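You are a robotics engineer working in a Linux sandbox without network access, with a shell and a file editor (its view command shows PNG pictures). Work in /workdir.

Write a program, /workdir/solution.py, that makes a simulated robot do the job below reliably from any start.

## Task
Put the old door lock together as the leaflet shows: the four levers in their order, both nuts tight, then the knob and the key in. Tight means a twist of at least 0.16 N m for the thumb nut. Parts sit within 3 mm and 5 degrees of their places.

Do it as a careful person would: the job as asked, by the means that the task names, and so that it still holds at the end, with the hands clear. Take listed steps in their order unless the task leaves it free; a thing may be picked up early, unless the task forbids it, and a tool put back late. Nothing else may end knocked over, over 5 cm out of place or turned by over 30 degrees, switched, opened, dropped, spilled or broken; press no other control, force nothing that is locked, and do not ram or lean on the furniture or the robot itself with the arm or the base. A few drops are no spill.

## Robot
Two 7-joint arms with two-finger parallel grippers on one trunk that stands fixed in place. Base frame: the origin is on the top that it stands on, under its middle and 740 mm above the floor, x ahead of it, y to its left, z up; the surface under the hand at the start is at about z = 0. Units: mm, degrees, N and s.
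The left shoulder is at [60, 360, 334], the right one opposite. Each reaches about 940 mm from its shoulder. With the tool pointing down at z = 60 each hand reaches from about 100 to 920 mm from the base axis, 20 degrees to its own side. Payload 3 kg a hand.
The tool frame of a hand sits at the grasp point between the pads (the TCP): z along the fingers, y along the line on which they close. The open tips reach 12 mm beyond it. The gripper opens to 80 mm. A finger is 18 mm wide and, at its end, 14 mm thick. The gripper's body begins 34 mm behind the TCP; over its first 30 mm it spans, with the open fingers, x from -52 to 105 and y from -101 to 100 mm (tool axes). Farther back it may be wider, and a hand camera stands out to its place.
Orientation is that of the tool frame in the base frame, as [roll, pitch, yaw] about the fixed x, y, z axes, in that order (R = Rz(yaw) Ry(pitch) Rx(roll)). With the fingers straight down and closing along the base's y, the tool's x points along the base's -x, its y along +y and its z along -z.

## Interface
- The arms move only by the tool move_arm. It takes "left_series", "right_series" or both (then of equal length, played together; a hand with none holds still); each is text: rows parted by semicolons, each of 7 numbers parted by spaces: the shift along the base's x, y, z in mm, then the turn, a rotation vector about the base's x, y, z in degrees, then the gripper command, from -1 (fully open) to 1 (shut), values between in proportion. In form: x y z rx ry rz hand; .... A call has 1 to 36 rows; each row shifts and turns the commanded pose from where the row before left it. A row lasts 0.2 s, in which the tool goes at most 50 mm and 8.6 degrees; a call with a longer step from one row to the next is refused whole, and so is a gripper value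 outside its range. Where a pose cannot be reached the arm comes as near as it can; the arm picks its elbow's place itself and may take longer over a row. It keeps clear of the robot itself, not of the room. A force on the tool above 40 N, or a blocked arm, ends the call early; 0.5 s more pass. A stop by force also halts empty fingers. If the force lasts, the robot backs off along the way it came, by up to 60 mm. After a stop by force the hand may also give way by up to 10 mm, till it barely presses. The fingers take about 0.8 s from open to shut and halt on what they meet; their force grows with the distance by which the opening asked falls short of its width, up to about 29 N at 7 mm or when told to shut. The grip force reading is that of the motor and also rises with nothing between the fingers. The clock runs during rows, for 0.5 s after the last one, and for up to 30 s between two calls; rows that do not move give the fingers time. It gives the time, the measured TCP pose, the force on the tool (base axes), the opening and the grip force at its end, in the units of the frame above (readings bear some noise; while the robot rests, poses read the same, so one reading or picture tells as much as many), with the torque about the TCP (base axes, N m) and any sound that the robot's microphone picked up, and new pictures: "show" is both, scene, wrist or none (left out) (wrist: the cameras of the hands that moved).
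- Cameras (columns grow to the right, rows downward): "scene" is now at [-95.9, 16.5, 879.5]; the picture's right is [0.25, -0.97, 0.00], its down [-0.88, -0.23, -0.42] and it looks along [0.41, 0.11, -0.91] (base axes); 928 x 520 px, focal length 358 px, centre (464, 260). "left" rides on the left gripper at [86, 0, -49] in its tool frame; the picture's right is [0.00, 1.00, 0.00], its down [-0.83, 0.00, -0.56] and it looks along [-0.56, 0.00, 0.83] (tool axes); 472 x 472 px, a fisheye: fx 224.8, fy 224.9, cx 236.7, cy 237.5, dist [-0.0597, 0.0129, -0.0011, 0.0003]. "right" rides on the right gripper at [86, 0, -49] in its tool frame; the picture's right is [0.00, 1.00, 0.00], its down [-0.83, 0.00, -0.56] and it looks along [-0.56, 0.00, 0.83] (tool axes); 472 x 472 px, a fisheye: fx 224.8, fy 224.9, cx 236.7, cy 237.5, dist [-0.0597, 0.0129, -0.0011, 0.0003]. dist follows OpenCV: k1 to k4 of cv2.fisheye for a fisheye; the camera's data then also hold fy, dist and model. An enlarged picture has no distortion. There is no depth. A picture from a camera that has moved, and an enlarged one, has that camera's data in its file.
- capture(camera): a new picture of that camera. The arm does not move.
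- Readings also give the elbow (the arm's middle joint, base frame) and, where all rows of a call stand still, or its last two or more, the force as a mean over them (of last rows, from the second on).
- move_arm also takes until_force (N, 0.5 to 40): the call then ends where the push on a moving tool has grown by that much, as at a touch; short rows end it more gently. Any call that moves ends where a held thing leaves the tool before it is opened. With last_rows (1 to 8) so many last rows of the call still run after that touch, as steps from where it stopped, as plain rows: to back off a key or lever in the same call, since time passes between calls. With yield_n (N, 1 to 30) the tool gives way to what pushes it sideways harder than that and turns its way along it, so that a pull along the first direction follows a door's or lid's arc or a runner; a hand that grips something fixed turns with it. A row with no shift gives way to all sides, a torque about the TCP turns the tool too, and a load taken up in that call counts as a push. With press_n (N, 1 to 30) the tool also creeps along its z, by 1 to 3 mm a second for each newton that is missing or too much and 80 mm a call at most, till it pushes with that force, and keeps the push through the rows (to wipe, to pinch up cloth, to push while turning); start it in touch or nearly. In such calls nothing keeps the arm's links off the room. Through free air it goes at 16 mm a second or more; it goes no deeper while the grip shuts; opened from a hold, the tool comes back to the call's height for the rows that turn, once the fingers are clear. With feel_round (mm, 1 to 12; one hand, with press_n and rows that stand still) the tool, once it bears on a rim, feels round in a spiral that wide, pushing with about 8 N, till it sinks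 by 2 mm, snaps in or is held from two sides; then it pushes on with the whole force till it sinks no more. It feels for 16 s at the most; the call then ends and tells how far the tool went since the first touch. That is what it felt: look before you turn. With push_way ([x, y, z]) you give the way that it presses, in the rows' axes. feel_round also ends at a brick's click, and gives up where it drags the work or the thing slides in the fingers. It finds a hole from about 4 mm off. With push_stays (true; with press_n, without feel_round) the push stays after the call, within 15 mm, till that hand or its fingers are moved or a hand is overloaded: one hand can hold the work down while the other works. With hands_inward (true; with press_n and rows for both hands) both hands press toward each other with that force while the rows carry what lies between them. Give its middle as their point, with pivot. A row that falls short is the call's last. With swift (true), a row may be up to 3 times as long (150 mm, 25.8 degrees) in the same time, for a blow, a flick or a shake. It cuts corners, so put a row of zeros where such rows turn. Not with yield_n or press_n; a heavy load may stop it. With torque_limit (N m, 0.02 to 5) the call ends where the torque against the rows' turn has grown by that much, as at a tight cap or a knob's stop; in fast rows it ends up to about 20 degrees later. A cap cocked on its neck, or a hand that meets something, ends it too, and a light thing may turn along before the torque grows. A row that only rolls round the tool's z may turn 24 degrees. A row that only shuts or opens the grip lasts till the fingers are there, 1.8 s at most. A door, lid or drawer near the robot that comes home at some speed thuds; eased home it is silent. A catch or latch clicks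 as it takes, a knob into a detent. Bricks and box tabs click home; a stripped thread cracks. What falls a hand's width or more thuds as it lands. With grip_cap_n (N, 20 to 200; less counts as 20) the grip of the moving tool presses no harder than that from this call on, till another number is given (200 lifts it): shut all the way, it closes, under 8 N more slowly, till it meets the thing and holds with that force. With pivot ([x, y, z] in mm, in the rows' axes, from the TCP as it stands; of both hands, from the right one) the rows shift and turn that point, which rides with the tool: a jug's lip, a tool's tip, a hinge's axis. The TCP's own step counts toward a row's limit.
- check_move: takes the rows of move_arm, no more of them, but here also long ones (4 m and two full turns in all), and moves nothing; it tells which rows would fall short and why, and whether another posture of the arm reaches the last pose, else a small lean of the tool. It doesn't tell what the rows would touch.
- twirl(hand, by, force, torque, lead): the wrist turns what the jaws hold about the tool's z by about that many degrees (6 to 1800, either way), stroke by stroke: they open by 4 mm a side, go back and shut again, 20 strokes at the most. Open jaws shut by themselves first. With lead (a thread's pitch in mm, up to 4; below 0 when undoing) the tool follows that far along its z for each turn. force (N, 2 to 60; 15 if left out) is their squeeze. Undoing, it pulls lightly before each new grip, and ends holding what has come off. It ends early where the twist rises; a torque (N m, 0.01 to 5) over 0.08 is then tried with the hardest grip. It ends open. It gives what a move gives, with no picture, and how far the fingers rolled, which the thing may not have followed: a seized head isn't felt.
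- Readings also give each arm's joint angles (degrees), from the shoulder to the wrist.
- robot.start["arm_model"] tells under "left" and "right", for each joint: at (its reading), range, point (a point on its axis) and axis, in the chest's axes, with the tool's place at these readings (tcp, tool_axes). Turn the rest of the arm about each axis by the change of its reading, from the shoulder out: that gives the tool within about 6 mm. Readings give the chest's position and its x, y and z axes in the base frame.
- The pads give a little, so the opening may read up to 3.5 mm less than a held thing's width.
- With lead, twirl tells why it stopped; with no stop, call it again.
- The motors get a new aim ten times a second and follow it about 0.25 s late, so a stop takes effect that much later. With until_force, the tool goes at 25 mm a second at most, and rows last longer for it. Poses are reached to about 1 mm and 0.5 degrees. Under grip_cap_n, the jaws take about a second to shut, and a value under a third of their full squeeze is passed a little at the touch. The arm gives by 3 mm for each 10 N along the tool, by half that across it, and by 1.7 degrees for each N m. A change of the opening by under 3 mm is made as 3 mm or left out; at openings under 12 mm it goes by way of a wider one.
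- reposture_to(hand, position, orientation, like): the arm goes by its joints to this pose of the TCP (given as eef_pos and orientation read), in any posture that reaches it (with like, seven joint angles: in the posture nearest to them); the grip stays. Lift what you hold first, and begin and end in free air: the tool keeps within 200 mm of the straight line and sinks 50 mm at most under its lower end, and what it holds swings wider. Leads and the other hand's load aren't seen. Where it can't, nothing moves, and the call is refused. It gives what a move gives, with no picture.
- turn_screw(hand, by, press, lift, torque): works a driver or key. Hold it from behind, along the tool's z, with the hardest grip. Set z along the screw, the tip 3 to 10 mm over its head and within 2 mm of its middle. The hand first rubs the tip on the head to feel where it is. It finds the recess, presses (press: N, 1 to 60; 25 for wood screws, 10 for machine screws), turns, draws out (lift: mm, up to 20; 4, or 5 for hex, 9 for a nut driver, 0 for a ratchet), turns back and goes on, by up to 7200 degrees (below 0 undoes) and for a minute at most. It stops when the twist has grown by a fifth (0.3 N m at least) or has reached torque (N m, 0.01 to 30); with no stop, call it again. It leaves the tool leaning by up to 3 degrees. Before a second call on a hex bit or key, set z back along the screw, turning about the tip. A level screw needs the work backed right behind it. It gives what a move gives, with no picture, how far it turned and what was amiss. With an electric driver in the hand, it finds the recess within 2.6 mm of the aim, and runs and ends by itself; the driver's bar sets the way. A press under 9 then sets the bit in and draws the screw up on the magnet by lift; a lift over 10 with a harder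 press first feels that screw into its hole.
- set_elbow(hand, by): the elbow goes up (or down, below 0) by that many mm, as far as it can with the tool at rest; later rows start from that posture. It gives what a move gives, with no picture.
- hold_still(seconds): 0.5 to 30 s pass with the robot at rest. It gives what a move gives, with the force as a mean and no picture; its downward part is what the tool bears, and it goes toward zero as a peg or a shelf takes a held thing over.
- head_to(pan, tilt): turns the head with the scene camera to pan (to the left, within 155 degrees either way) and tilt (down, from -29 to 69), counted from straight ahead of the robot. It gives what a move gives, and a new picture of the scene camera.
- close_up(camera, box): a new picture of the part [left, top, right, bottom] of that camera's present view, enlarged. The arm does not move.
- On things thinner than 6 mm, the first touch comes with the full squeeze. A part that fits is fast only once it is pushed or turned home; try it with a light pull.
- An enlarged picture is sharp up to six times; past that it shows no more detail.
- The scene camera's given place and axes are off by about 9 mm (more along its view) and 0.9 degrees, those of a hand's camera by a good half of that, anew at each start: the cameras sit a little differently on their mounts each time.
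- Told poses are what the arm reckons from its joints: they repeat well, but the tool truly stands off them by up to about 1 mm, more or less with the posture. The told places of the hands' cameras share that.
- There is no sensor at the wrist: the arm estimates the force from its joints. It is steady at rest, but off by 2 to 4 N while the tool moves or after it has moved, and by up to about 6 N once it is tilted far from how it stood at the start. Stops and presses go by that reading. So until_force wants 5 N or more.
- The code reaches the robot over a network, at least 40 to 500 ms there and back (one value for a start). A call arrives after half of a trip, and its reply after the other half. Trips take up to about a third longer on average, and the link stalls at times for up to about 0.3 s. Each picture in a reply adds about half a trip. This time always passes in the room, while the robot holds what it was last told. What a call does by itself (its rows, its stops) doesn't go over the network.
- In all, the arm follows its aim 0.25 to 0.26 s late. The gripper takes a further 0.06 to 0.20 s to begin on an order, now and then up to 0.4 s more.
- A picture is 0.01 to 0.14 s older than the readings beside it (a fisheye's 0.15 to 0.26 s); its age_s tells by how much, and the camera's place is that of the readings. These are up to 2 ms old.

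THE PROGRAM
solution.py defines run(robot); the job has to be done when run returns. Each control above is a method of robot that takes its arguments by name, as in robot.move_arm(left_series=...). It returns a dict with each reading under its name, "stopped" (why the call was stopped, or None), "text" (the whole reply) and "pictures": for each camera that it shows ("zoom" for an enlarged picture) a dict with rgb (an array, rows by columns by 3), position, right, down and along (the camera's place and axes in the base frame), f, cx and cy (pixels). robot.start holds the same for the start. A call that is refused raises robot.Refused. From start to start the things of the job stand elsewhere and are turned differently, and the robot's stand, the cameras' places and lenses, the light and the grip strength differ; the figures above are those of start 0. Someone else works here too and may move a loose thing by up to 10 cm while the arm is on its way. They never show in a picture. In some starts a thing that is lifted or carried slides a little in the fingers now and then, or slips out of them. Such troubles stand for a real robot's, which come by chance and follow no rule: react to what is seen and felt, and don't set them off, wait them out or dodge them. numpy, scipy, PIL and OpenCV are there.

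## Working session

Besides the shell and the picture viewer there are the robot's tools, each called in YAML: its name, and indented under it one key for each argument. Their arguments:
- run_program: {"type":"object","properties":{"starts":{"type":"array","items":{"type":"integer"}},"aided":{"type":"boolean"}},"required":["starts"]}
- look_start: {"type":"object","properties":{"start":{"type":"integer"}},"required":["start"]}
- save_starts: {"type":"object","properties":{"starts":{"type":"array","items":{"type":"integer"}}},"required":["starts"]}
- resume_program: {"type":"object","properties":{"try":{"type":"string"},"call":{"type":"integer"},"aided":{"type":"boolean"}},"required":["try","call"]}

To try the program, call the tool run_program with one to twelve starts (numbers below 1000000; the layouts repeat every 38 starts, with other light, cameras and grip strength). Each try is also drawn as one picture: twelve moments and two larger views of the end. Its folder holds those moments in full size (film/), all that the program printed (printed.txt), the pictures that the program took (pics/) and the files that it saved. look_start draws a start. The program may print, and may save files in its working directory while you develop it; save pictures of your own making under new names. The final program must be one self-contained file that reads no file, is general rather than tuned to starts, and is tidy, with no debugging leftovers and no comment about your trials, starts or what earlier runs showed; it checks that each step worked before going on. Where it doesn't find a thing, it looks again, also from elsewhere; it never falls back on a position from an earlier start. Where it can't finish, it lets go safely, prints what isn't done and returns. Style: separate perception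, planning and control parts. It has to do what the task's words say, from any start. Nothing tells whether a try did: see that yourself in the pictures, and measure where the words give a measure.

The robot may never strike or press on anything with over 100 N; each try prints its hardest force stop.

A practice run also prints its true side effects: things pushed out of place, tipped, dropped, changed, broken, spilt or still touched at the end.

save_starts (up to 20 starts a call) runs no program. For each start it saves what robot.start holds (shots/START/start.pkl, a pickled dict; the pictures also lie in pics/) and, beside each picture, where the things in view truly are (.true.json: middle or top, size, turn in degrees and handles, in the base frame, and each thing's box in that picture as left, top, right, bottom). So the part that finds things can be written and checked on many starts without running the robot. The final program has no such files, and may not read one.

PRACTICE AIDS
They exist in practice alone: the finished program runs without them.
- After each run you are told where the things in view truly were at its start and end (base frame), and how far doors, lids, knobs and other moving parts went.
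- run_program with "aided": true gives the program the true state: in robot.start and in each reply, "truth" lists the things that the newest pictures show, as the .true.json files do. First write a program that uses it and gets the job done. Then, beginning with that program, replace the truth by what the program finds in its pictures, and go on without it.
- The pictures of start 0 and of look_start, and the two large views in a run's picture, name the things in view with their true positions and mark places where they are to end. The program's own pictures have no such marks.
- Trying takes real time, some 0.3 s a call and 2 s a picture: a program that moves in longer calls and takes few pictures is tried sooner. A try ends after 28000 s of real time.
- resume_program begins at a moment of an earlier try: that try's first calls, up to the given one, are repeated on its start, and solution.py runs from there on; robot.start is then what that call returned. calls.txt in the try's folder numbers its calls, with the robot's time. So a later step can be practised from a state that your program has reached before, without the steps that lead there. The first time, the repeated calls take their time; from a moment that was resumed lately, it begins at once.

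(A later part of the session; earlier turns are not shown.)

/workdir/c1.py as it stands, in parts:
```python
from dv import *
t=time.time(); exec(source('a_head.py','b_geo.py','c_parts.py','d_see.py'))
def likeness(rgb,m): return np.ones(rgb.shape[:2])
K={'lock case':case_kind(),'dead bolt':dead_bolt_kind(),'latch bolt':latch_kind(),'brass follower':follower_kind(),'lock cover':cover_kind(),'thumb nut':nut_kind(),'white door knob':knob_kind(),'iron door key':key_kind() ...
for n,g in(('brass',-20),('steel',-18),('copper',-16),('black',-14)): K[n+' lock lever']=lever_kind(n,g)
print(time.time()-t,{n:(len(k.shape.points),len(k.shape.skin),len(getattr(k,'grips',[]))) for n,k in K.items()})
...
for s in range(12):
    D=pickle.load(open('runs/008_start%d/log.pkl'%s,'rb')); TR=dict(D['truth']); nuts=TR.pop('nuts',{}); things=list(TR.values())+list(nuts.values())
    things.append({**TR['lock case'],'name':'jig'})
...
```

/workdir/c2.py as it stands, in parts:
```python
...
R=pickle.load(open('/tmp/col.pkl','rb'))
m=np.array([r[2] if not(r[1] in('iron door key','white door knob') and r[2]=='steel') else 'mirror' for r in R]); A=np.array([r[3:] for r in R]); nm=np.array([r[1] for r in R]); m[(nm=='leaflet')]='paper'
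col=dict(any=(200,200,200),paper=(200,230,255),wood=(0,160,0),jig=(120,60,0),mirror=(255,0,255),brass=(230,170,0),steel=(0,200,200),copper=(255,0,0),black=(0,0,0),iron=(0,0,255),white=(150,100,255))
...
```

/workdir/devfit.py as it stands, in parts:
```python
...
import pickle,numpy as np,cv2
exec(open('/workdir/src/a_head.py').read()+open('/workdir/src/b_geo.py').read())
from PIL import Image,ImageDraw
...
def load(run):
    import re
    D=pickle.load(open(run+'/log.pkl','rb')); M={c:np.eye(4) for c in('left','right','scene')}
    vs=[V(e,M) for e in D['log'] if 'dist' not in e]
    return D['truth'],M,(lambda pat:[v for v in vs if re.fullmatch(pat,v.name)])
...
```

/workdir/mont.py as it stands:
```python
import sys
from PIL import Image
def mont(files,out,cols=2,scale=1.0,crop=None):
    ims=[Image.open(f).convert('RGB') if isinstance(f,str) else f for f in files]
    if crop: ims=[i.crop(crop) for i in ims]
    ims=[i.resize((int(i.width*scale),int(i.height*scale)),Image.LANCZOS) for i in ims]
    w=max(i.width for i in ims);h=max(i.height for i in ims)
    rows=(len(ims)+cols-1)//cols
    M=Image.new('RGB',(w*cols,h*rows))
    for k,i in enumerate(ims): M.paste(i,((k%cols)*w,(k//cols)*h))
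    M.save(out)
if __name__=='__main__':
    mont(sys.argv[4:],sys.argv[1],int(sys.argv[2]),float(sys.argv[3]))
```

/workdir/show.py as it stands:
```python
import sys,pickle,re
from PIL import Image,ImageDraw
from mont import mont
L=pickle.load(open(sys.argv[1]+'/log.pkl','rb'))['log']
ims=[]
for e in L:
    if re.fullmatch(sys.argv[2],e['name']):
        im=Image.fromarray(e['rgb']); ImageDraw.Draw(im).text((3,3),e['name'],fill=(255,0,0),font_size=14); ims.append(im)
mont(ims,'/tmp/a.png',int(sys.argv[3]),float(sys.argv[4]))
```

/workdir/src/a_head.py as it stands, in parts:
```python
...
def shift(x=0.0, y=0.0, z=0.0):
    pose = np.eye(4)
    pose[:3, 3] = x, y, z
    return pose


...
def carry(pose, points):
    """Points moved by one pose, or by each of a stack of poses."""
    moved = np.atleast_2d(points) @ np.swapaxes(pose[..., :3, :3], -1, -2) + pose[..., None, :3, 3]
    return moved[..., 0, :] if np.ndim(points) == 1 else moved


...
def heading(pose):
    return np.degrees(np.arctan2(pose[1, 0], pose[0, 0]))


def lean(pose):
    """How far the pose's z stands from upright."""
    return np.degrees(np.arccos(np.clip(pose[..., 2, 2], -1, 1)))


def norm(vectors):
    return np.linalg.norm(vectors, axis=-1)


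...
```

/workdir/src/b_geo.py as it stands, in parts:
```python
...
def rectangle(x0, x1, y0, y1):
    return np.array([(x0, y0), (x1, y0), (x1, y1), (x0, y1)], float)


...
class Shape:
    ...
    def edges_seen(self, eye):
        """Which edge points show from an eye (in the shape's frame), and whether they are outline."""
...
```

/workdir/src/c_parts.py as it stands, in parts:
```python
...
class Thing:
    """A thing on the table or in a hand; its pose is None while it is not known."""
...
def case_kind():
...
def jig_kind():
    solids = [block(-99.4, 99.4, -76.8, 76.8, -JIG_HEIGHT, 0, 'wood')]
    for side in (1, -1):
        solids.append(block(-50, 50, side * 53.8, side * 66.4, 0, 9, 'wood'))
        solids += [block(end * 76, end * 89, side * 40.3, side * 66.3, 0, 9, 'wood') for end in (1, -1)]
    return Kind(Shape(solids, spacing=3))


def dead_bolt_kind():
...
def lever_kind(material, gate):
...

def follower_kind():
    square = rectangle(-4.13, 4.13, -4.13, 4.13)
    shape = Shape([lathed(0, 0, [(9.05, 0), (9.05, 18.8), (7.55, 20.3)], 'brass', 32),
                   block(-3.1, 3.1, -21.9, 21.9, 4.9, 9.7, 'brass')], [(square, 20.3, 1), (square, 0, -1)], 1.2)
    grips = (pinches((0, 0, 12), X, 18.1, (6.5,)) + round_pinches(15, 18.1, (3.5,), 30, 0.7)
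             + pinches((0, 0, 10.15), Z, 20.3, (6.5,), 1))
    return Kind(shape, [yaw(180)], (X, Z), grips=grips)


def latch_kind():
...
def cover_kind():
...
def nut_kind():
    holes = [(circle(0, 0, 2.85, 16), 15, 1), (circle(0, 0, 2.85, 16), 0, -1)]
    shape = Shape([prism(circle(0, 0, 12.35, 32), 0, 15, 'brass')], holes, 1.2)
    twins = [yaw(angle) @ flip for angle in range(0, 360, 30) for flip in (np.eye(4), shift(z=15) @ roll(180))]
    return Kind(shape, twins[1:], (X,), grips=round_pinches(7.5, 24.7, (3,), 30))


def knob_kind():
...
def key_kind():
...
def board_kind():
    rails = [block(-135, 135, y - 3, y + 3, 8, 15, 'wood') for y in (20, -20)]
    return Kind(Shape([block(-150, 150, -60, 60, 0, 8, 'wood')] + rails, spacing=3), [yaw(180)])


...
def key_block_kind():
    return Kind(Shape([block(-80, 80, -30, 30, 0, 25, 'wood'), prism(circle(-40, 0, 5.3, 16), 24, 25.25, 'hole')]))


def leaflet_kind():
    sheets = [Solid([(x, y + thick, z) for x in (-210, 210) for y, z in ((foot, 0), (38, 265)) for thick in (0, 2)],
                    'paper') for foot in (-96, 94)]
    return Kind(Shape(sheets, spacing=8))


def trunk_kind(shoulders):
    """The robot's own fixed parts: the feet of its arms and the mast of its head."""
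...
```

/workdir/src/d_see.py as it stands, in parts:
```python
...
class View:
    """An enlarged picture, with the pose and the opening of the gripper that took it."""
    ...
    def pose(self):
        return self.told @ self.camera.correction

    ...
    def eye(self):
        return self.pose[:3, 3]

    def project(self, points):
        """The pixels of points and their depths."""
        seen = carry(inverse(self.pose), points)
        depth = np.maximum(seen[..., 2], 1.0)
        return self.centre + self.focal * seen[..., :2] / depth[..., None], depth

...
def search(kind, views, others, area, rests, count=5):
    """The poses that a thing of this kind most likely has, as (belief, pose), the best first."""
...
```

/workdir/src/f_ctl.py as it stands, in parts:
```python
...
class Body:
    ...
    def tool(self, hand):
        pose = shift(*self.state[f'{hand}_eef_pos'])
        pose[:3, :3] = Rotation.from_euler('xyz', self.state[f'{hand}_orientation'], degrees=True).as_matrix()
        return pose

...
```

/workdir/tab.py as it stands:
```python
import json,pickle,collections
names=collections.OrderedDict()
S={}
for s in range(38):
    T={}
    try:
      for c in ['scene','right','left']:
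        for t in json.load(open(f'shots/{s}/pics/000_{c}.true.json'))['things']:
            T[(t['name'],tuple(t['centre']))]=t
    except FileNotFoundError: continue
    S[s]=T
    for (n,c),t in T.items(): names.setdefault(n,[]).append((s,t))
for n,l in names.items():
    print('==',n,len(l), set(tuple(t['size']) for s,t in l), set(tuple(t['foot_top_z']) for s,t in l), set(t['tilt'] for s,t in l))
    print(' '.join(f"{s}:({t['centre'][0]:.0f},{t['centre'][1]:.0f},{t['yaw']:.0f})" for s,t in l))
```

```bash
cd /workdir; python3 show.py runs/010_start19 'panel.' 4 0.8; ls pics runs/004_start0 runs/004_start0/pics runs/002_start1/pics| head -60
```

```text
pics:

runs/002_start1/pics:
000_left.json
000_left.png
000_right.json
000_right.png
000_scene.json
000_scene.png

runs/004_start0:
calls.txt
film
film.png
leaf.png
pics
printed.txt
solution.py
z0.png
z1.png
z2.png
z3.png
z4.png
z5.png
z6.png
z7.png

runs/004_start0/pics:
000_left.json
000_left.png
000_right.json
000_right.png
000_scene.json
000_scene.png
001_left.json
001_left.png
001_right.json
001_right.png
001_scene.json
001_scene.png
002_zoom.json
002_zoom.png
003_zoom.json
003_zoom.png
004_zoom.json
004_zoom.png
005_zoom.json
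005_zoom.png
006_zoom.json
006_zoom.png
007_zoom.json
007_zoom.png
008_zoom.json
008_zoom.png
009_zoom.json
009_zoom.png
010_zoom.json
010_zoom.png
```

View /tmp/a.png

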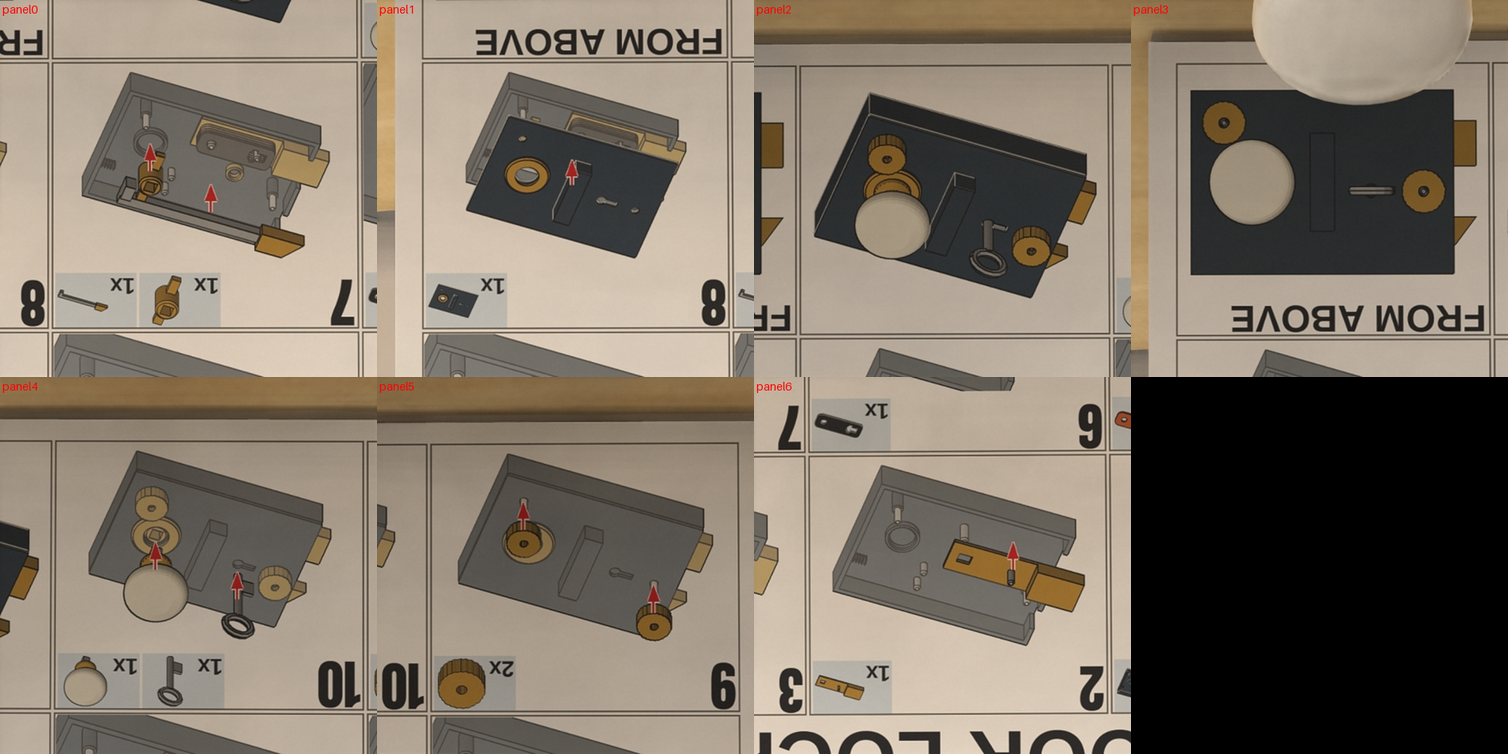

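```bash
cd /workdir; cat > src/d2_scene.py <<'E'
TABLE = (-60, 720, -760, 760)
SURE, LIKELY = 0.55, 0.33
LEVERS = (('brass', -20), ('steel', -18), ('copper', -16), ('black', -14))


def area_round(point, reach):
    return point[0] - reach, point[0] + reach, point[1] - reach, point[1] + reach


class Scene:
    """The things on the table, in the order in which they are looked for, and where they are."""

    def __init__(self, shoulders):
        nut = nut_kind()
        kinds = {'robot': trunk_kind(shoulders), 'leaflet': leaflet_kind(), 'case': case_kind(), 'jig': jig_kind(),
                 'cover': cover_kind(), 'knob': knob_kind(), 'dead bolt': dead_bolt_kind(), 'latch': latch_kind(),
                 'follower': follower_kind(), 'first nut': nut, 'second nut': nut,
                 **{f'{material} lever': lever_kind(material, gate) for material, gate in LEVERS},
                 'board': board_kind(), 'key block': key_block_kind(), 'key': key_kind()}
        self.things = {name: Thing(name, kind) for name, kind in kinds.items()}
        self['robot'].pose = np.eye(4)

    def __getitem__(self, name):
        return self.things[name]

    def others(self, *without):
        return [thing for thing in self.things.values() if thing.pose is not None and thing not in without]

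    def find(self, thing, views, area=TABLE):
        """Searches the views for a thing; gives how well they bear out the best pose, and that pose."""
        kind, others = thing.kind, self.others(thing)
        found = search(kind, views, others, area, kind.rests[:1])
        unusual = kind.rests[1:] + kind.leans
        if unusual and (not found or found[0][0] < SURE):
            found += search(kind, views, others, area, unusual, 8)
        return max(found, key=lambda item: item[0], default=(0.0, None))
E
cat > dv.py <<'E'
# development helpers over the real sources
import os,pickle,re,time,sys,json,glob
import numpy as np
from PIL import Image,ImageDraw
from mont import mont
np.set_printoptions(suppress=True,linewidth=200,precision=2)
ORDER=['a_head.py','b_geo.py','c_parts.py','d_see.py','d2_scene.py','e_plan.py','f_ctl.py','g_job.py']
def source(*names): return '\n\n'.join(open('/workdir/src/'+n).read().rstrip('\n')+'\n' for n in (names or ORDER) if os.path.exists('/workdir/src/'+n))
def overlay(v,items,scale=1,text=''):
    im=Image.fromarray(v.rgb); im=im.resize((int(im.width*scale),int(im.height*scale)),Image.BICUBIC); d=ImageDraw.Draw(im)
    for k,(sh,T) in enumerate(items):
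        idx,_=sh.edges_seen((np.linalg.inv(T)@np.r_[v.eye,1])[:3]); u,_=v.project(sh.points[idx]@T[:3,:3].T+T[:3,3])
        for x,y in (u+.5)*scale-.5:
            if -5<x<2000 and -5<y<2000: d.rectangle([round(x),round(y),round(x)+(scale>1.4),round(y)+(scale>1.9)],fill=[(255,0,0),(0,255,0),(0,200,255),(255,0,255)][k%4])
    d.text((3,3),text or getattr(v,'name',''),fill=(0,0,255),font_size=14); return im
NAMES={'lock case':'case','dead bolt':'dead bolt','latch bolt':'latch','brass follower':'follower','lock cover':'cover','thumb nut':'nut','white door knob':'knob','iron door key':'key','lock parts board':'board','knob block':'key block','leaflet':'leaflet',**{m+' lock lever':m+' lever' for m in('brass','steel','copper','black')}}
def truth_of(s):
    T={}
    for c in ['scene','right','left']:
        for t in json.load(open(f'/workdir/shots/{s%38}/pics/000_{c}.true.json'))['things']:
            if t['name'] in NAMES: T[(NAMES[t['name']],tuple(t['centre']))]=t
    return [(n,t) for (n,c),t in T.items()]
E
cat > c3.py <<'E'
from dv import *
t=time.time(); exec(compile(source(),'sol','exec'))
class Cam: correction=np.eye(4)
S=Scene([(60,360,334),(60,-360,334)]); print('build',time.time()-t)
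for s in map(int,sys.argv[1:]):
    D=pickle.load(open('runs/008_start%d/log.pkl'%s,'rb')); TR=dict(D['truth']); nuts=TR.pop('nuts',{}); things=[(NAMES[t['name']],t) for t in list(TR.values())+list(nuts.values()) if t['name'] in NAMES]
    V=[]
    for e in D['log']:
        if not re.fullmatch('t[lr].',e['name']): continue
        h=e['cam']; tool=shift(*e['read'][h+'_eef_pos']); tool[:3,:3]=Rotation.from_euler('xyz',e['read'][h+'_orientation'],degrees=True).as_matrix()
        v=View(e,Cam,tool,80); v.name=e['name']; V.append(v)
    for th in list(S.things.values())[1:]: th.pose=None
    print('== start',s)
    for th in list(S.things.values())[1:]:
        if th.name=='jig':
            th.pose=S['case'].pose; continue
        t0=time.time(); sc,P=S.find(th,V)
        if sc>LIKELY: th.pose=P
        c=[t for n,t in things if n==th.name or (n=='nut' and 'nut' in th.name)]
        if P is None: print(th.name,'none',[t['centre'] for t in c]); continue
        m=carry(P,th.shape.middle); t=min(c,key=lambda t:norm(t['centre']-m)) if c else None
        print('%-13s %.2f %4.1fs'%(th.name,sc,time.time()-t0),t and ((m-t['centre']).round(),round((heading(P)-t['yaw']+180)%360-180),round(lean(P)),t['tilt']))
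    mont([overlay(v,[(th.shape,th.pose) for th in S.others()]) for v in V],'/tmp/a.png',4,1)
E
OPENBLAS_NUM_THREADS=1 timeout 550 python3 c3.py 0
```

```text
build 1.673994779586792
== start 0
leaflet       0.73  5.2s (array([ 1., -9., -0.]), 1, 0, 0)
case          0.76  8.3s (array([-1., -2.,  1.]), 0, 0, 0)
cover         0.77  4.4s (array([ 3.,  2., -1.]), 0, 0, 0)
knob          0.48 17.5s (array([ 4., 18., 10.]), 74, 69, 0)
dead bolt     0.72  1.0s (array([ 0., -1., -1.]), 0, 1, 0)
latch         0.85  0.9s (array([-1., -1., -2.]), 0, 3, 0)
follower      0.46  5.3s (array([-1., -1., -3.]), 0, 2, 0)
first nut     0.66  0.9s (array([ 3.,  0., -2.]), -91, 11, 0)
second nut    0.66  0.8s (array([ 3.,  0., -2.]), -91, 11, 0)
brass lever   0.74  1.7s (array([-1., -2., -3.]), 1, 4, 0)
steel lever   0.86 12.1s (array([ 0., -1., -1.]), 0, 1, 0)
copper lever  0.80  0.9s (array([-1., -1., -4.]), 1, 1, 0)
black lever   0.73 21.7s (array([-0., -2., -3.]), 3, 9, 0)
board         0.60  5.8s (array([-2., -1., -2.]), -179, 0, 0)
key block     0.72  3.5s (array([ 3., -0., -1.]), -1, 0, 0)
key           0.55 15.8s (array([127., 476.,  -7.]), -137, 4, 0)
```

View /tmp/a.png

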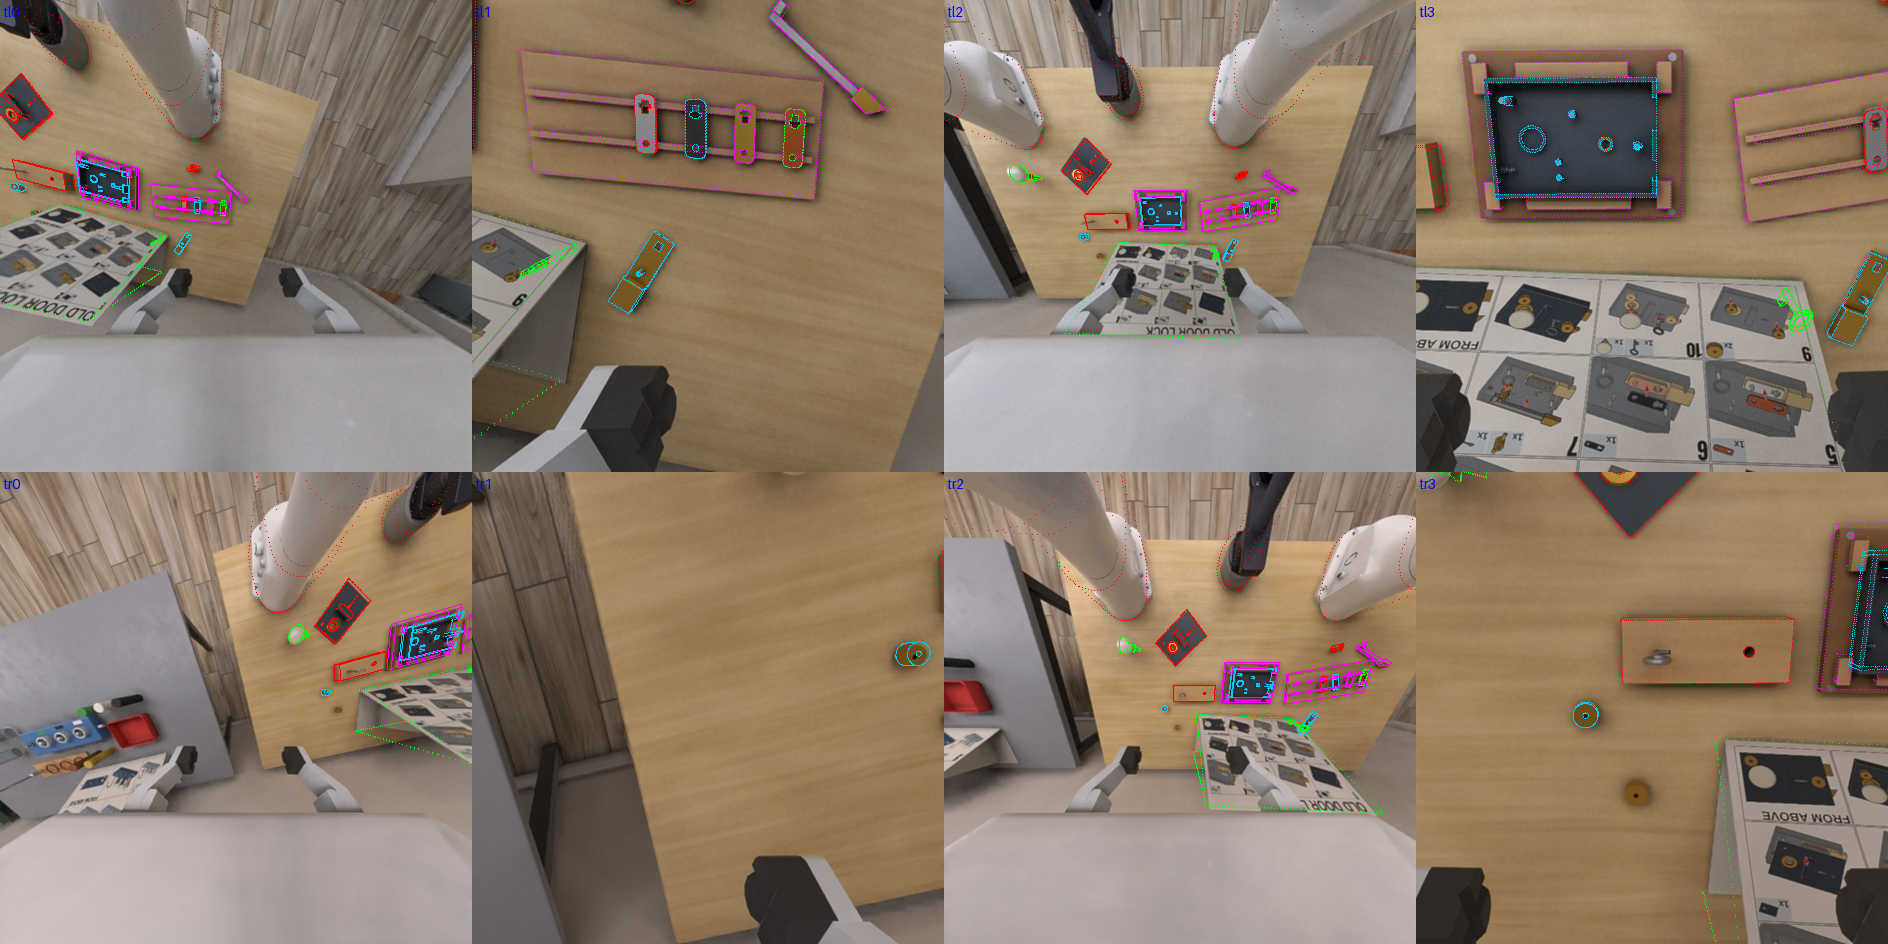

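```bash
cd /workdir; df -h . | tail -1; du -sh runs; cat runs/010_start19/calls.txt | head -12; ls runs/010_start19/pics | head -12; cat runs/010_start19/pics/003_zoom.json 2>/dev/null | head -c 900; python3 - <<'E'
import pickle
d=pickle.load(open('/workdir/shots/0/start.pkl','rb')); print([k for k in d]); print({k:(type(v)) for k,v in d['pictures']['left'].items()})
E
python3 tab.py | cut -c1-900 | grep -v '^==.* [12] {' | head -40
```

```text
/dev/vda        252G  2.1G   80G   3% /
490M	runs
1 1.4 s move_arm
2 3.5 s reposture_to
3 6.2 s reposture_to
4 7.5 s head_to
5 7.7 s capture
6 12.0 s reposture_to
7 12.1 s close_up
8 14.1 s reposture_to
9 14.2 s close_up
10 18.4 s reposture_to
11 18.6 s close_up
12 20.5 s reposture_to
000_left.json
000_left.png
000_right.json
000_right.png
000_scene.json
000_scene.png
005_scene.json
005_scene.png
006_scene.json
006_scene.png
008_zoom.json
008_zoom.png
['stopped', 'text', 'time_s', 'left_eef_pos', 'left_orientation', 'left_contact_force', 'left_wrist_torque', 'left_finger_gap', 'left_gripper_force', 'left_joint angles', 'left_elbow', 'right_eef_pos', 'right_orientation', 'right_contact_force', 'right_wrist_torque', 'right_finger_gap', 'right_gripper_force', 'right_joint angles', 'right_elbow', 'chest position', 'chest axes', 'head pan, tilt', 'pictures', 'arm_model']
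{'position': <class 'numpy.ndarray'>, 'right': <class 'numpy.ndarray'>, 'down': <class 'numpy.ndarray'>, 'along': <class 'numpy.ndarray'>, 'f': <class 'float'>, 'cx': <class 'float'>, 'cy': <class 'float'>, 'fy': <class 'float'>, 'dist': <class 'numpy.ndarray'>, 'model': <class 'str'>, 'age_s': <class 'float'>, 'rgb': <class 'numpy.ndarray'>}
== dead bolt 38 {(100.0, 26.0, 16.0)} {(0.0, 30.0), (0.0, 42.0), (0.0, 51.0), (8.0, 25.0), (3.0, 37.0), (0.0, 17.0), (0.0, 20.0), (5.0, 43.0), (0.0, 32.0), (1.0, 39.0), (15.0, 32.0), (1.0, 45.0), (18.0, 34.0), (14.0, 36.0), (0.0, 22.0), (0.0, 28.0), (0.0, 25.0), (8.0, 38.0), (0.0, 43.0), (0.0, 21.0), (17.0, 34.0)} {0, 2, 3, 4, 5, 7, 8, 10, 12, 15, 16, 21}
0:(518,392,159) 1:(220,598,168) 2:(468,405,165) 3:(304,68,-164) 4:(189,-23,-19) 5:(375,358,95) 6:(327,338,-171) 7:(175,-158,177) 8:(173,193,-104) 9:(358,234,138) 10:(216,-194,-142) 11:(327,74,-169) 12:(391,402,-174) 13:(297,355,-48) 14:(372,393,-53) 15:(238,191,-160) 16:(225,87,40) 17:(202,290,-167) 18:(287,283,-5) 19:(499,318,-164) 20:(224,205,-38) 21:(201,3,-78) 22:(180,62,129) 23:(470,342,129) 24:(287,399,129) 25:(311,254,123) 26:(259,-231,140) 27:(332,173,73) 28:(447,224,-177) 29:(449,333,60) 30:(254,458,93) 31:(376,401,136) 32:(173,-6,-109) 33:(481,256,72) 34:(327,-244,100) 35:(225,-174,61) 36:(383,334,142) 37:(210,-137,53)
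== brass lock lever 38 {(58.0, 20.0, 2.0)} {(15.0, 18.0)} {0, 1}
0:(336,479,9) 1:(317,577,-19) 2:(283,397,11) 3:(319,189,9) 4:(240,195,-2) 5:(268,452,-17) 6:(249,436,18) 7:(243,280,9) 8:(229,235,9) 9:(325,293,-15) 10:(257,256,-16) 11:(278,173,5) 12:(345,422,8) 13:(283,256,1) 14:(295,353,-22) 15:(257,373,-5) 16:(376,298,-1) 17:(217,242,3) 18:(263,288,19) 19:(316,447,-17) 20:(361,454,-5) 21:(386,260,7) 22:(343,304,-6) 23:(367,364,-16) 24:(269,360,-6) 25:(275,268,-2) 26:(312,332,3) 27:(396,380,-23) 28:(244,296,-5) 29:(279,334,-5) 30:(331,400,2) 31:(326,579,8) 32:(388,345,-8) 33:(333,282,0) 34:(221,281,7) 35:(344,359,-6) 36:(314,389,5) 37:(318,397,5)
== steel lock lever 38 {(58.0, 20.0, 2.0)} {(15.0, 18.0)} {0}
0:(352,380,9) 1:(285,482,-19) 2:(302,299,11) 3:(336,91,9) 4:(236,95,-2) 5:(239,356,-17) 6:(279,341,18) 7:(258,181,9) 8:(246,136,10) 9:(298,197,-15) 10:(230,160,-16) 11:(288,73,5) 12:(359,323,8) 13:(285,156,1) 14:(258,260,-22) 15:(247,274,-5) 16:(374,198,-1) 17:(222,143,3) 18:(296,194,19) 19:(286,352,-17) 20:(351,354,-5) 21:(398,161,7) 22:(332,204,-6) 23:(340,268,-16) 24:(258,260,-6) 25:(271,168,-2) 26:(318,232,3) 27:(357,287,-23) 28:(235,197,-5) 29:(272,234,-5) 30:(334,300,2) 31:(340,480,8) 32:(375,246,-8) 33:(332,181,0) 34:(233,182,7) 35:(335,259,-6) 36:(324,289,6) 37:(327,298,5)
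== copper lock lever 37 {(58.0, 20.0, 2.0)} {(15.0, 18.0)} {0}
0:(328,528,9) 1:(333,624,-19) 2:(274,446,11) 3:(311,239,9) 4:(242,245,-2) 5:(283,499,-17) 6:(233,484,18) 7:(235,330,9) 8:(221,284,10) 9:(338,342,-15) 10:(271,304,-16) 11:(274,223,5) 12:(338,471,8) 13:(282,306,1) 14:(314,399,-22) 15:(263,423,-4) 16:(377,348,-1) 18:(246,336,19) 19:(331,495,-17) 20:(365,503,-5) 21:(381,309,8) 22:(348,353,-6) 23:(381,412,-16) 24:(274,409,-6) 25:(276,318,-2) 26:(309,382,3) 27:(415,426,-23) 28:(248,346,-5) 29:(283,384,-5) 30:(330,450,2) 31:(319,629,8) 32:(395,394,-8) 33:(333,332,0) 34:(215,331,7) 35:(349,409,-6) 36:(309,439,6) 37:(313,447,5)
== black lock lever 38 {(58.0, 20.0, 2.0)} {(15.0, 18.0), (14.0, 22.0)} {0, 5}
0:(344,430,9) 1:(301,530,-19) 2:(293,348,11) 3:(328,140,9) 4:(238,145,-2) 5:(253,404,-17) 6:(264,389,18) 7:(250,231,9) 8:(238,186,10) 9:(310,246,-16) 10:(243,208,-16) 11:(283,123,5) 12:(352,372,8) 13:(285,207,1) 14:(277,307,-22) 15:(252,323,-5) 16:(375,248,-1) 17:(222,194,3) 18:(279,241,19) 19:(301,399,-17) 20:(355,404,-5) 21:(392,211,6) 22:(338,254,-6) 23:(353,316,-16) 24:(264,310,-6) 25:(273,218,-2) 26:(315,282,3) 27:(376,333,-23) 28:(239,246,-5) 29:(275,284,-5) 30:(333,350,2) 31:(333,530,8) 32:(381,295,-8) 33:(335,233,-3) 34:(227,231,7) 35:(339,310,-6) 36:(306,353,-31) 37:(322,348,5)
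== latch bolt 38 {(143.0, 24.0, 12.0)} {(15.0, 27.0), (-8.0, 35.0), (-1.0, 29.0), (-2.0, 35.0), (-2.0, 32.0), (0.0, 23.0), (0.0, 29.0), (8.0, 36.0), (0.0, 38.0), (-4.0, 22.0), (1.0, 36.0), (-1.0, 22.0), (-1.0, 31.0), (-1.0, 34.0), (8.0, 20.0), (0.0, 22.0), (0.0, 34.0), (2.0, 31.0), (18.0, 30.0), (0.0, 12.0)} {0, 4, 5, 6, 165, 8, 9, 10, 11, 93, 24, 90, 29}
0:(248,545,-116) 1:(236,242,106) 2:(214,479,-56) 3:(230,185,-44) 4:(339,101,-18) 5:(254,415,-117) 6:(165,520,113) 7:(290,83,-129) 8:(305,402,-135) 9:(277,327,-104) 10:(225,390,133) 11:(365,253,158) 12:(182,186,-78) 13:(293,190,-84) 14:(341,220,40) 15:(329,444,-138) 16:(497,337,-179) 17:(119,175,14) 18:(264,52,-14) 19:(172,2,137) 20:(289,400,49) 21:(376,266,-66) 22:(286,188,111) 23:(188,37,-121) 24:(523,265,178) 25:(234,128,-44) 26:(214,-11,-111) 27:(294,399,162) 28:(425,-36,-88) 29:(299,257,-109) 30:(376,353,63) 31:(293,676,99) 32:(286,145,81) 33:(364,211,160) 34:(334,65,-152) 35:(274,285,6) 36:(289,196,40) 37:(260,226,-32)
== brass follower 38 {(18.0, 44.0, 21.0)} {(0.0, 21.0)} {0}
0:(223,393,26) 1:(440,354,-103) 2:(243,85,65) 3:(486,-110,41) 4:(373,6,-54) 5:(424,248,-145) 6:(188,78,-139) 7:(409,71,-180) 8:(480,163,-122) 9:(336,-238,-130) 10:(368,60,-173) 11:(483,-287,116) 12:(453,70,140) 13:(472,-24,-60) 14:(513,327,176) 15:(447,-135,-102) 16:(437,-219,80) 17:(467,-75,-141) 18:(482,-46,-138) 19:(255,15,19) 20:(451,-13,42) 21:(332,390,-100) 22:(447,-253,123) 23:(204,221,152) 24:(440,140,-106) 25:(423,132,-111) 26:(123,37,-94) 27:(197,14,120) 28:(106,-29,2) 29:(467,-54,170) 30:(215,179,-10) 31:(195,225,162) 32:(542,207,-47) 33:(96,53,-4) 34:(392,273,-138) 35:(217,73,-155) 36:(206,-56,132) 37:(450,214,-31)
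== lock cover 36 {(150.0, 105.0, 18.0)} {(0.0, 18.0)} {0}
0:(192,-171,-48) 1:(176,32,111) 2:(78,-182,-172) 3:(127,-533,79) 4:(262,-422,-37) 5:(173,-172,-27) 6:(162,-172,118) 7:(264,-330,146) 9:(184,-558,-176) 10:(280,-332,-24) 11:(168,-526,-174) 12:(130,-189,30) 13:(241,-360,-48) 14:(324,-276,-88) 15:(182,-220,-118) 16:(241,-298,-170) 17:(316,-361,-83) 18:(297,-279,82) 19:(136,-113,-73) 20:(300,-177,-97) 21:(160,-103,-107) 22:(261,-379,-12) 23:(252,-327,-110) 24:(279,-224,88) 26:(227,-321,108) 27:(179,-194,-138) 28:(209,-364,-173) 29:(211,-257,165) 30:(161,35,97) 31:(85,142,-6) 32:(181,-246,-175) 33:(151,-497,11) 34:(264,-402,-9) 35:(153,-188,112) 36:(169,-209,36) 37:(210,-258,16)
== white door knob 38 {(49.0, 49.0, 65.0)} {(0.0, 65.0), (-26.0, 58.0)} {0, 70}
0:(226,-354,-177) 1:(299,-232,147) 2:(442,-266,-15) 3:(203,-221,-42) 4:(630,-335,-178) 5:(388,-118,86) 6:(406,-73,-135) 7:(335,-503,36) 8:(251,-431,-180) 9:(141,-231,-25) 10:(410,-533,89) 11:(213,-312,-88) 12:(148,34,105) 13:(627,-386,-125) 14:(91,-228,-140) 15:(468,-233,157) 16:(511,-389,-157) 17:(167,-175,-47) 18:(322,-464,122) 19:(440,-149,-43) 20:(118,-64,139) 21:(361,-216,9) 22:(181,-73,-136) 23:(476,-474,-110) 24:(84,-148,5) 25:(263,-270,122) 26:(529,-344,-98) 27:(205,-339,-142) 28:(458,-526,148) 29:(418,-468,143) 30:(295,-416,-132) 31:(519,-90,63) 32:(435,-208,102) 33:(355,-437,-3) 34:(217,-158,157) 35:(324,-187,-82) 36:(331,-219,-14) 37:(362,-447,21)
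== iron door key 38 {(29.0, 8.0, 77.0)} {(5.0, 82.0)} {0}
0:(385,-166,-89) 1:(393,-120,-108) 2:(340,-238,-76) 3:(330,-540,-109) 4:(415,-501,-94) 5:(333,-255,-105) 6:(404,-254,-114) 7:(451,-389,-71) 8:(408,-402,-98) 9:(235,-391,-98) 10:(422,-410,-101) 11:(455,-462,-88) 12:(420,-229,-65) 13:(438,-338,-104) 14:(471,-246,-102) 15:(364,-317,-64) 16:(418,-383,-75) 17:(426,-370,-95) 18:(417,-325,-117) 19:(418,-289,-82) 20:(441,-236,-88) 21:(440,-402,-73) 22:(447,-441,-72) 23:(409,-329,-84) 24:(464,-281,-85) 25:(364,-396,-122) 26:(392,-350,-84) 27:(481,-317,-101) 28:(364,-351,-102) 29:(527,-352,-93) 30:(300,-321,-106) 31:(321,-66,-105) 32:(366,-397,-94) 33:(308,-417,-86) 34:(407,-396,-84) 35:(450,-258,-85) 36:(463,-305,-64) 37:(373,-297,-121)
== thumb nut 73 {(25.0, 25.0, 15.0)} {(0.0, 15.0)} {0}
0:(452,-236,122) 0:(540,-185,87) 1:(315,-84,-14) 1:(370,53,-77) 2:(207,-173,-50) 2:(159,56,14) 3:(432,-646,8) 3:(516,-444,97) 4:(320,-587,80) 4:(116,-257,-90) 5:(37,-224,3) 5:(166,-18,-165) 6:(284,-388,-96) 6:(233,-48,-148) 7:(422,-470,-61) 8:(284,-253,21) 8:(127,-129,172) 9:(378,-151,-116) 9:(41,-477,-109) 10:(339,-220,136) 10:(236,-532,69) 11:(489,-527,100) 11:(330,-383,179) 12:(253,-223,-141) 12:(322,-381,149) 13:(230,-139,-74) 14:(199,61,47) 14:(259,-419,-124) 15:(557,-352,-15) 15:(269,-480,83) 16:(501,-507,-89) 17:(551,-428,72) 17:(391,-487,157) 18:(197,-202,52) 18:(197,-386,131) 19:(303,-164,20) 19:(275,-253,50) 20:(229,88,71) 20:(328,-369,-58) 21:(210,-232,94) 21:(331,-348,-130) 22:(428,-518,97) 22:(297,-254,147) 23:(455,-166,-60) 23:(275,-183,55) 24:(146,-223,83) 24:(471,-60,29) 25:(194,-221,-166) 25:(418,-474,-143) 26:(462,-380,155) 26:(164,-73,-57) 27:(392,-263,171) 27:(412,-17
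== leaflet 38 {(420.0, 193.0, 265.0)} {(0.0, 265.0)} {0}
0:(585,114,-93) 1:(639,77,-94) 2:(614,82,-99) 3:(636,-193,-90) 4:(616,-70,-94) 5:(544,-54,-79) 6:(580,137,-92) 7:(613,-106,-92) 8:(585,-127,-88) 9:(543,-18,-90) 10:(616,-193,-84) 11:(631,-240,-89) 12:(601,92,-86) 13:(641,-111,-89) 14:(653,-25,-93) 15:(634,-58,-94) 16:(601,-104,-94) 17:(621,-27,-94) 18:(621,-113,-91) 19:(620,-22,-100) 20:(617,-19,-81) 21:(617,-23,-85) 22:(613,-72,-93) 23:(603,-10,-92) 24:(634,-30,-84) 25:(620,-152,-90) 26:(602,43,-92) 27:(634,63,-96) 28:(595,-59,-94) 29:(627,6,-92) 30:(644,-62,-85) 31:(611,328,-96) 32:(602,-53,-86) 33:(550,-195,-90) 34:(559,4,-81) 35:(605,-96,-91) 36:(658,12,-88) 37:(635,33,-96)
== lock case 38 {(150.0, 105.0, 37.0)} {(12.0, 49.0)} {0}
0:(350,100,-90) 1:(350,200,-90) 2:(350,50,-90) 3:(350,-200,-90) 4:(350,-150,-90) 5:(300,50,-90) 6:(350,50,-90) 7:(350,-100,-90) 8:(350,-100,-90) 9:(250,-100,-90) 10:(350,-100,-90) 11:(350,-200,-90) 12:(300,50,-90) 13:(350,-100,-90) 14:(350,0,-90) 15:(350,0,-90) 16:(350,-100,-90) 17:(350,-100,-90) 18:(350,-100,-90) 19:(350,50,-90) 20:(350,50,-90) 21:(350,-100,-90) 22:(350,-100,-90) 23:(350,-50,-90) 24:(350,0,-90) 25:(350,-100,-90) 26:(350,-50,-90) 27:(350,0,-90) 28:(300,-100,-90) 29:(350,-50,-90) 30:(350,0,-90) 31:(350,200,-90) 32:(350,-50,-90) 33:(350,-100,-90) 34:(350,-100,-90) 35:(350,0,-90) 36:(350,0,-90) 37:(350,0,-90)
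== knob block 36 {(160.0, 60.0, 25.0)} {(0.0, 25.0)} {0}
0:(384,-117,-89) 1:(408,-74,-108) 2:(329,-191,-76) 3:(346,-494,-109) 4:(418,-453,-94) 6:(424,-210,-114) 7:(436,-343,-71) 8:(415,-355,-98) 9:(242,-343,-98) 10:(431,-363,-101) 11:(453,-414,-88) 12:(400,-185,-65) 13:(449,-290,-104) 14:(481,-198,-102) 15:(343,-274,-64) 16:(406,-336,-75) 17:(429,-322,-95) 18:(439,-282,-117) 19:(411,-241,-82) 20:(439,-188,-88) 21:(426,-355,-73) 22:(433,-394,-72) 23:(404,-281,-84) 24:(459,-233,-85) 25:(390,-355,-122) 26:(387,-302,-84) 27:(490,-270,-101) 28:(374,-303,-102) 29:(529,-303,-93) 31:(333,-19,-105) 32:(369,-349,-94) 33:(305,-369,-86) 34:(402,-348,-84) 35:(445,-210,-85) 36:(442,-261,-64) 37:(398,-255,-121)
== lock parts board 34 {(300.0, 120.0, 15.0)} {(0.0, 15.0)} {0}
0:(350,405,-81) 1:(294,505,-109) 2:(299,324,-79) 3:(334,116,-81) 4:(239,120,-92) 5:(248,379,-107) 6:(273,365,-72) 8:(244,161,-80) 11:(287,98,-85) 12:(358,348,-82) 13:(287,181,-89) 14:(269,283,-112) 15:(252,298,-95) 16:(377,223,-91) 17:(223,168,-87) 18:(289,218,-71) 19:(296,375,-107) 20:(355,378,-95) 21:(397,186,-83) 22:(337,229,-96) 23:(348,292,-106) 24:(263,285,-96) 26:(319,257,-87) 27:(368,310,-113) 28:(239,221,-95) 29:(276,259,-95) 30:(336,325,-88) 31:(338,505,-82) 32:(380,270,-98) 33:(335,207,-90) 34:(232,207,-83) 35:(338,285,-96) 36:(324,314,-84) 37:(326,323,-85)
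```

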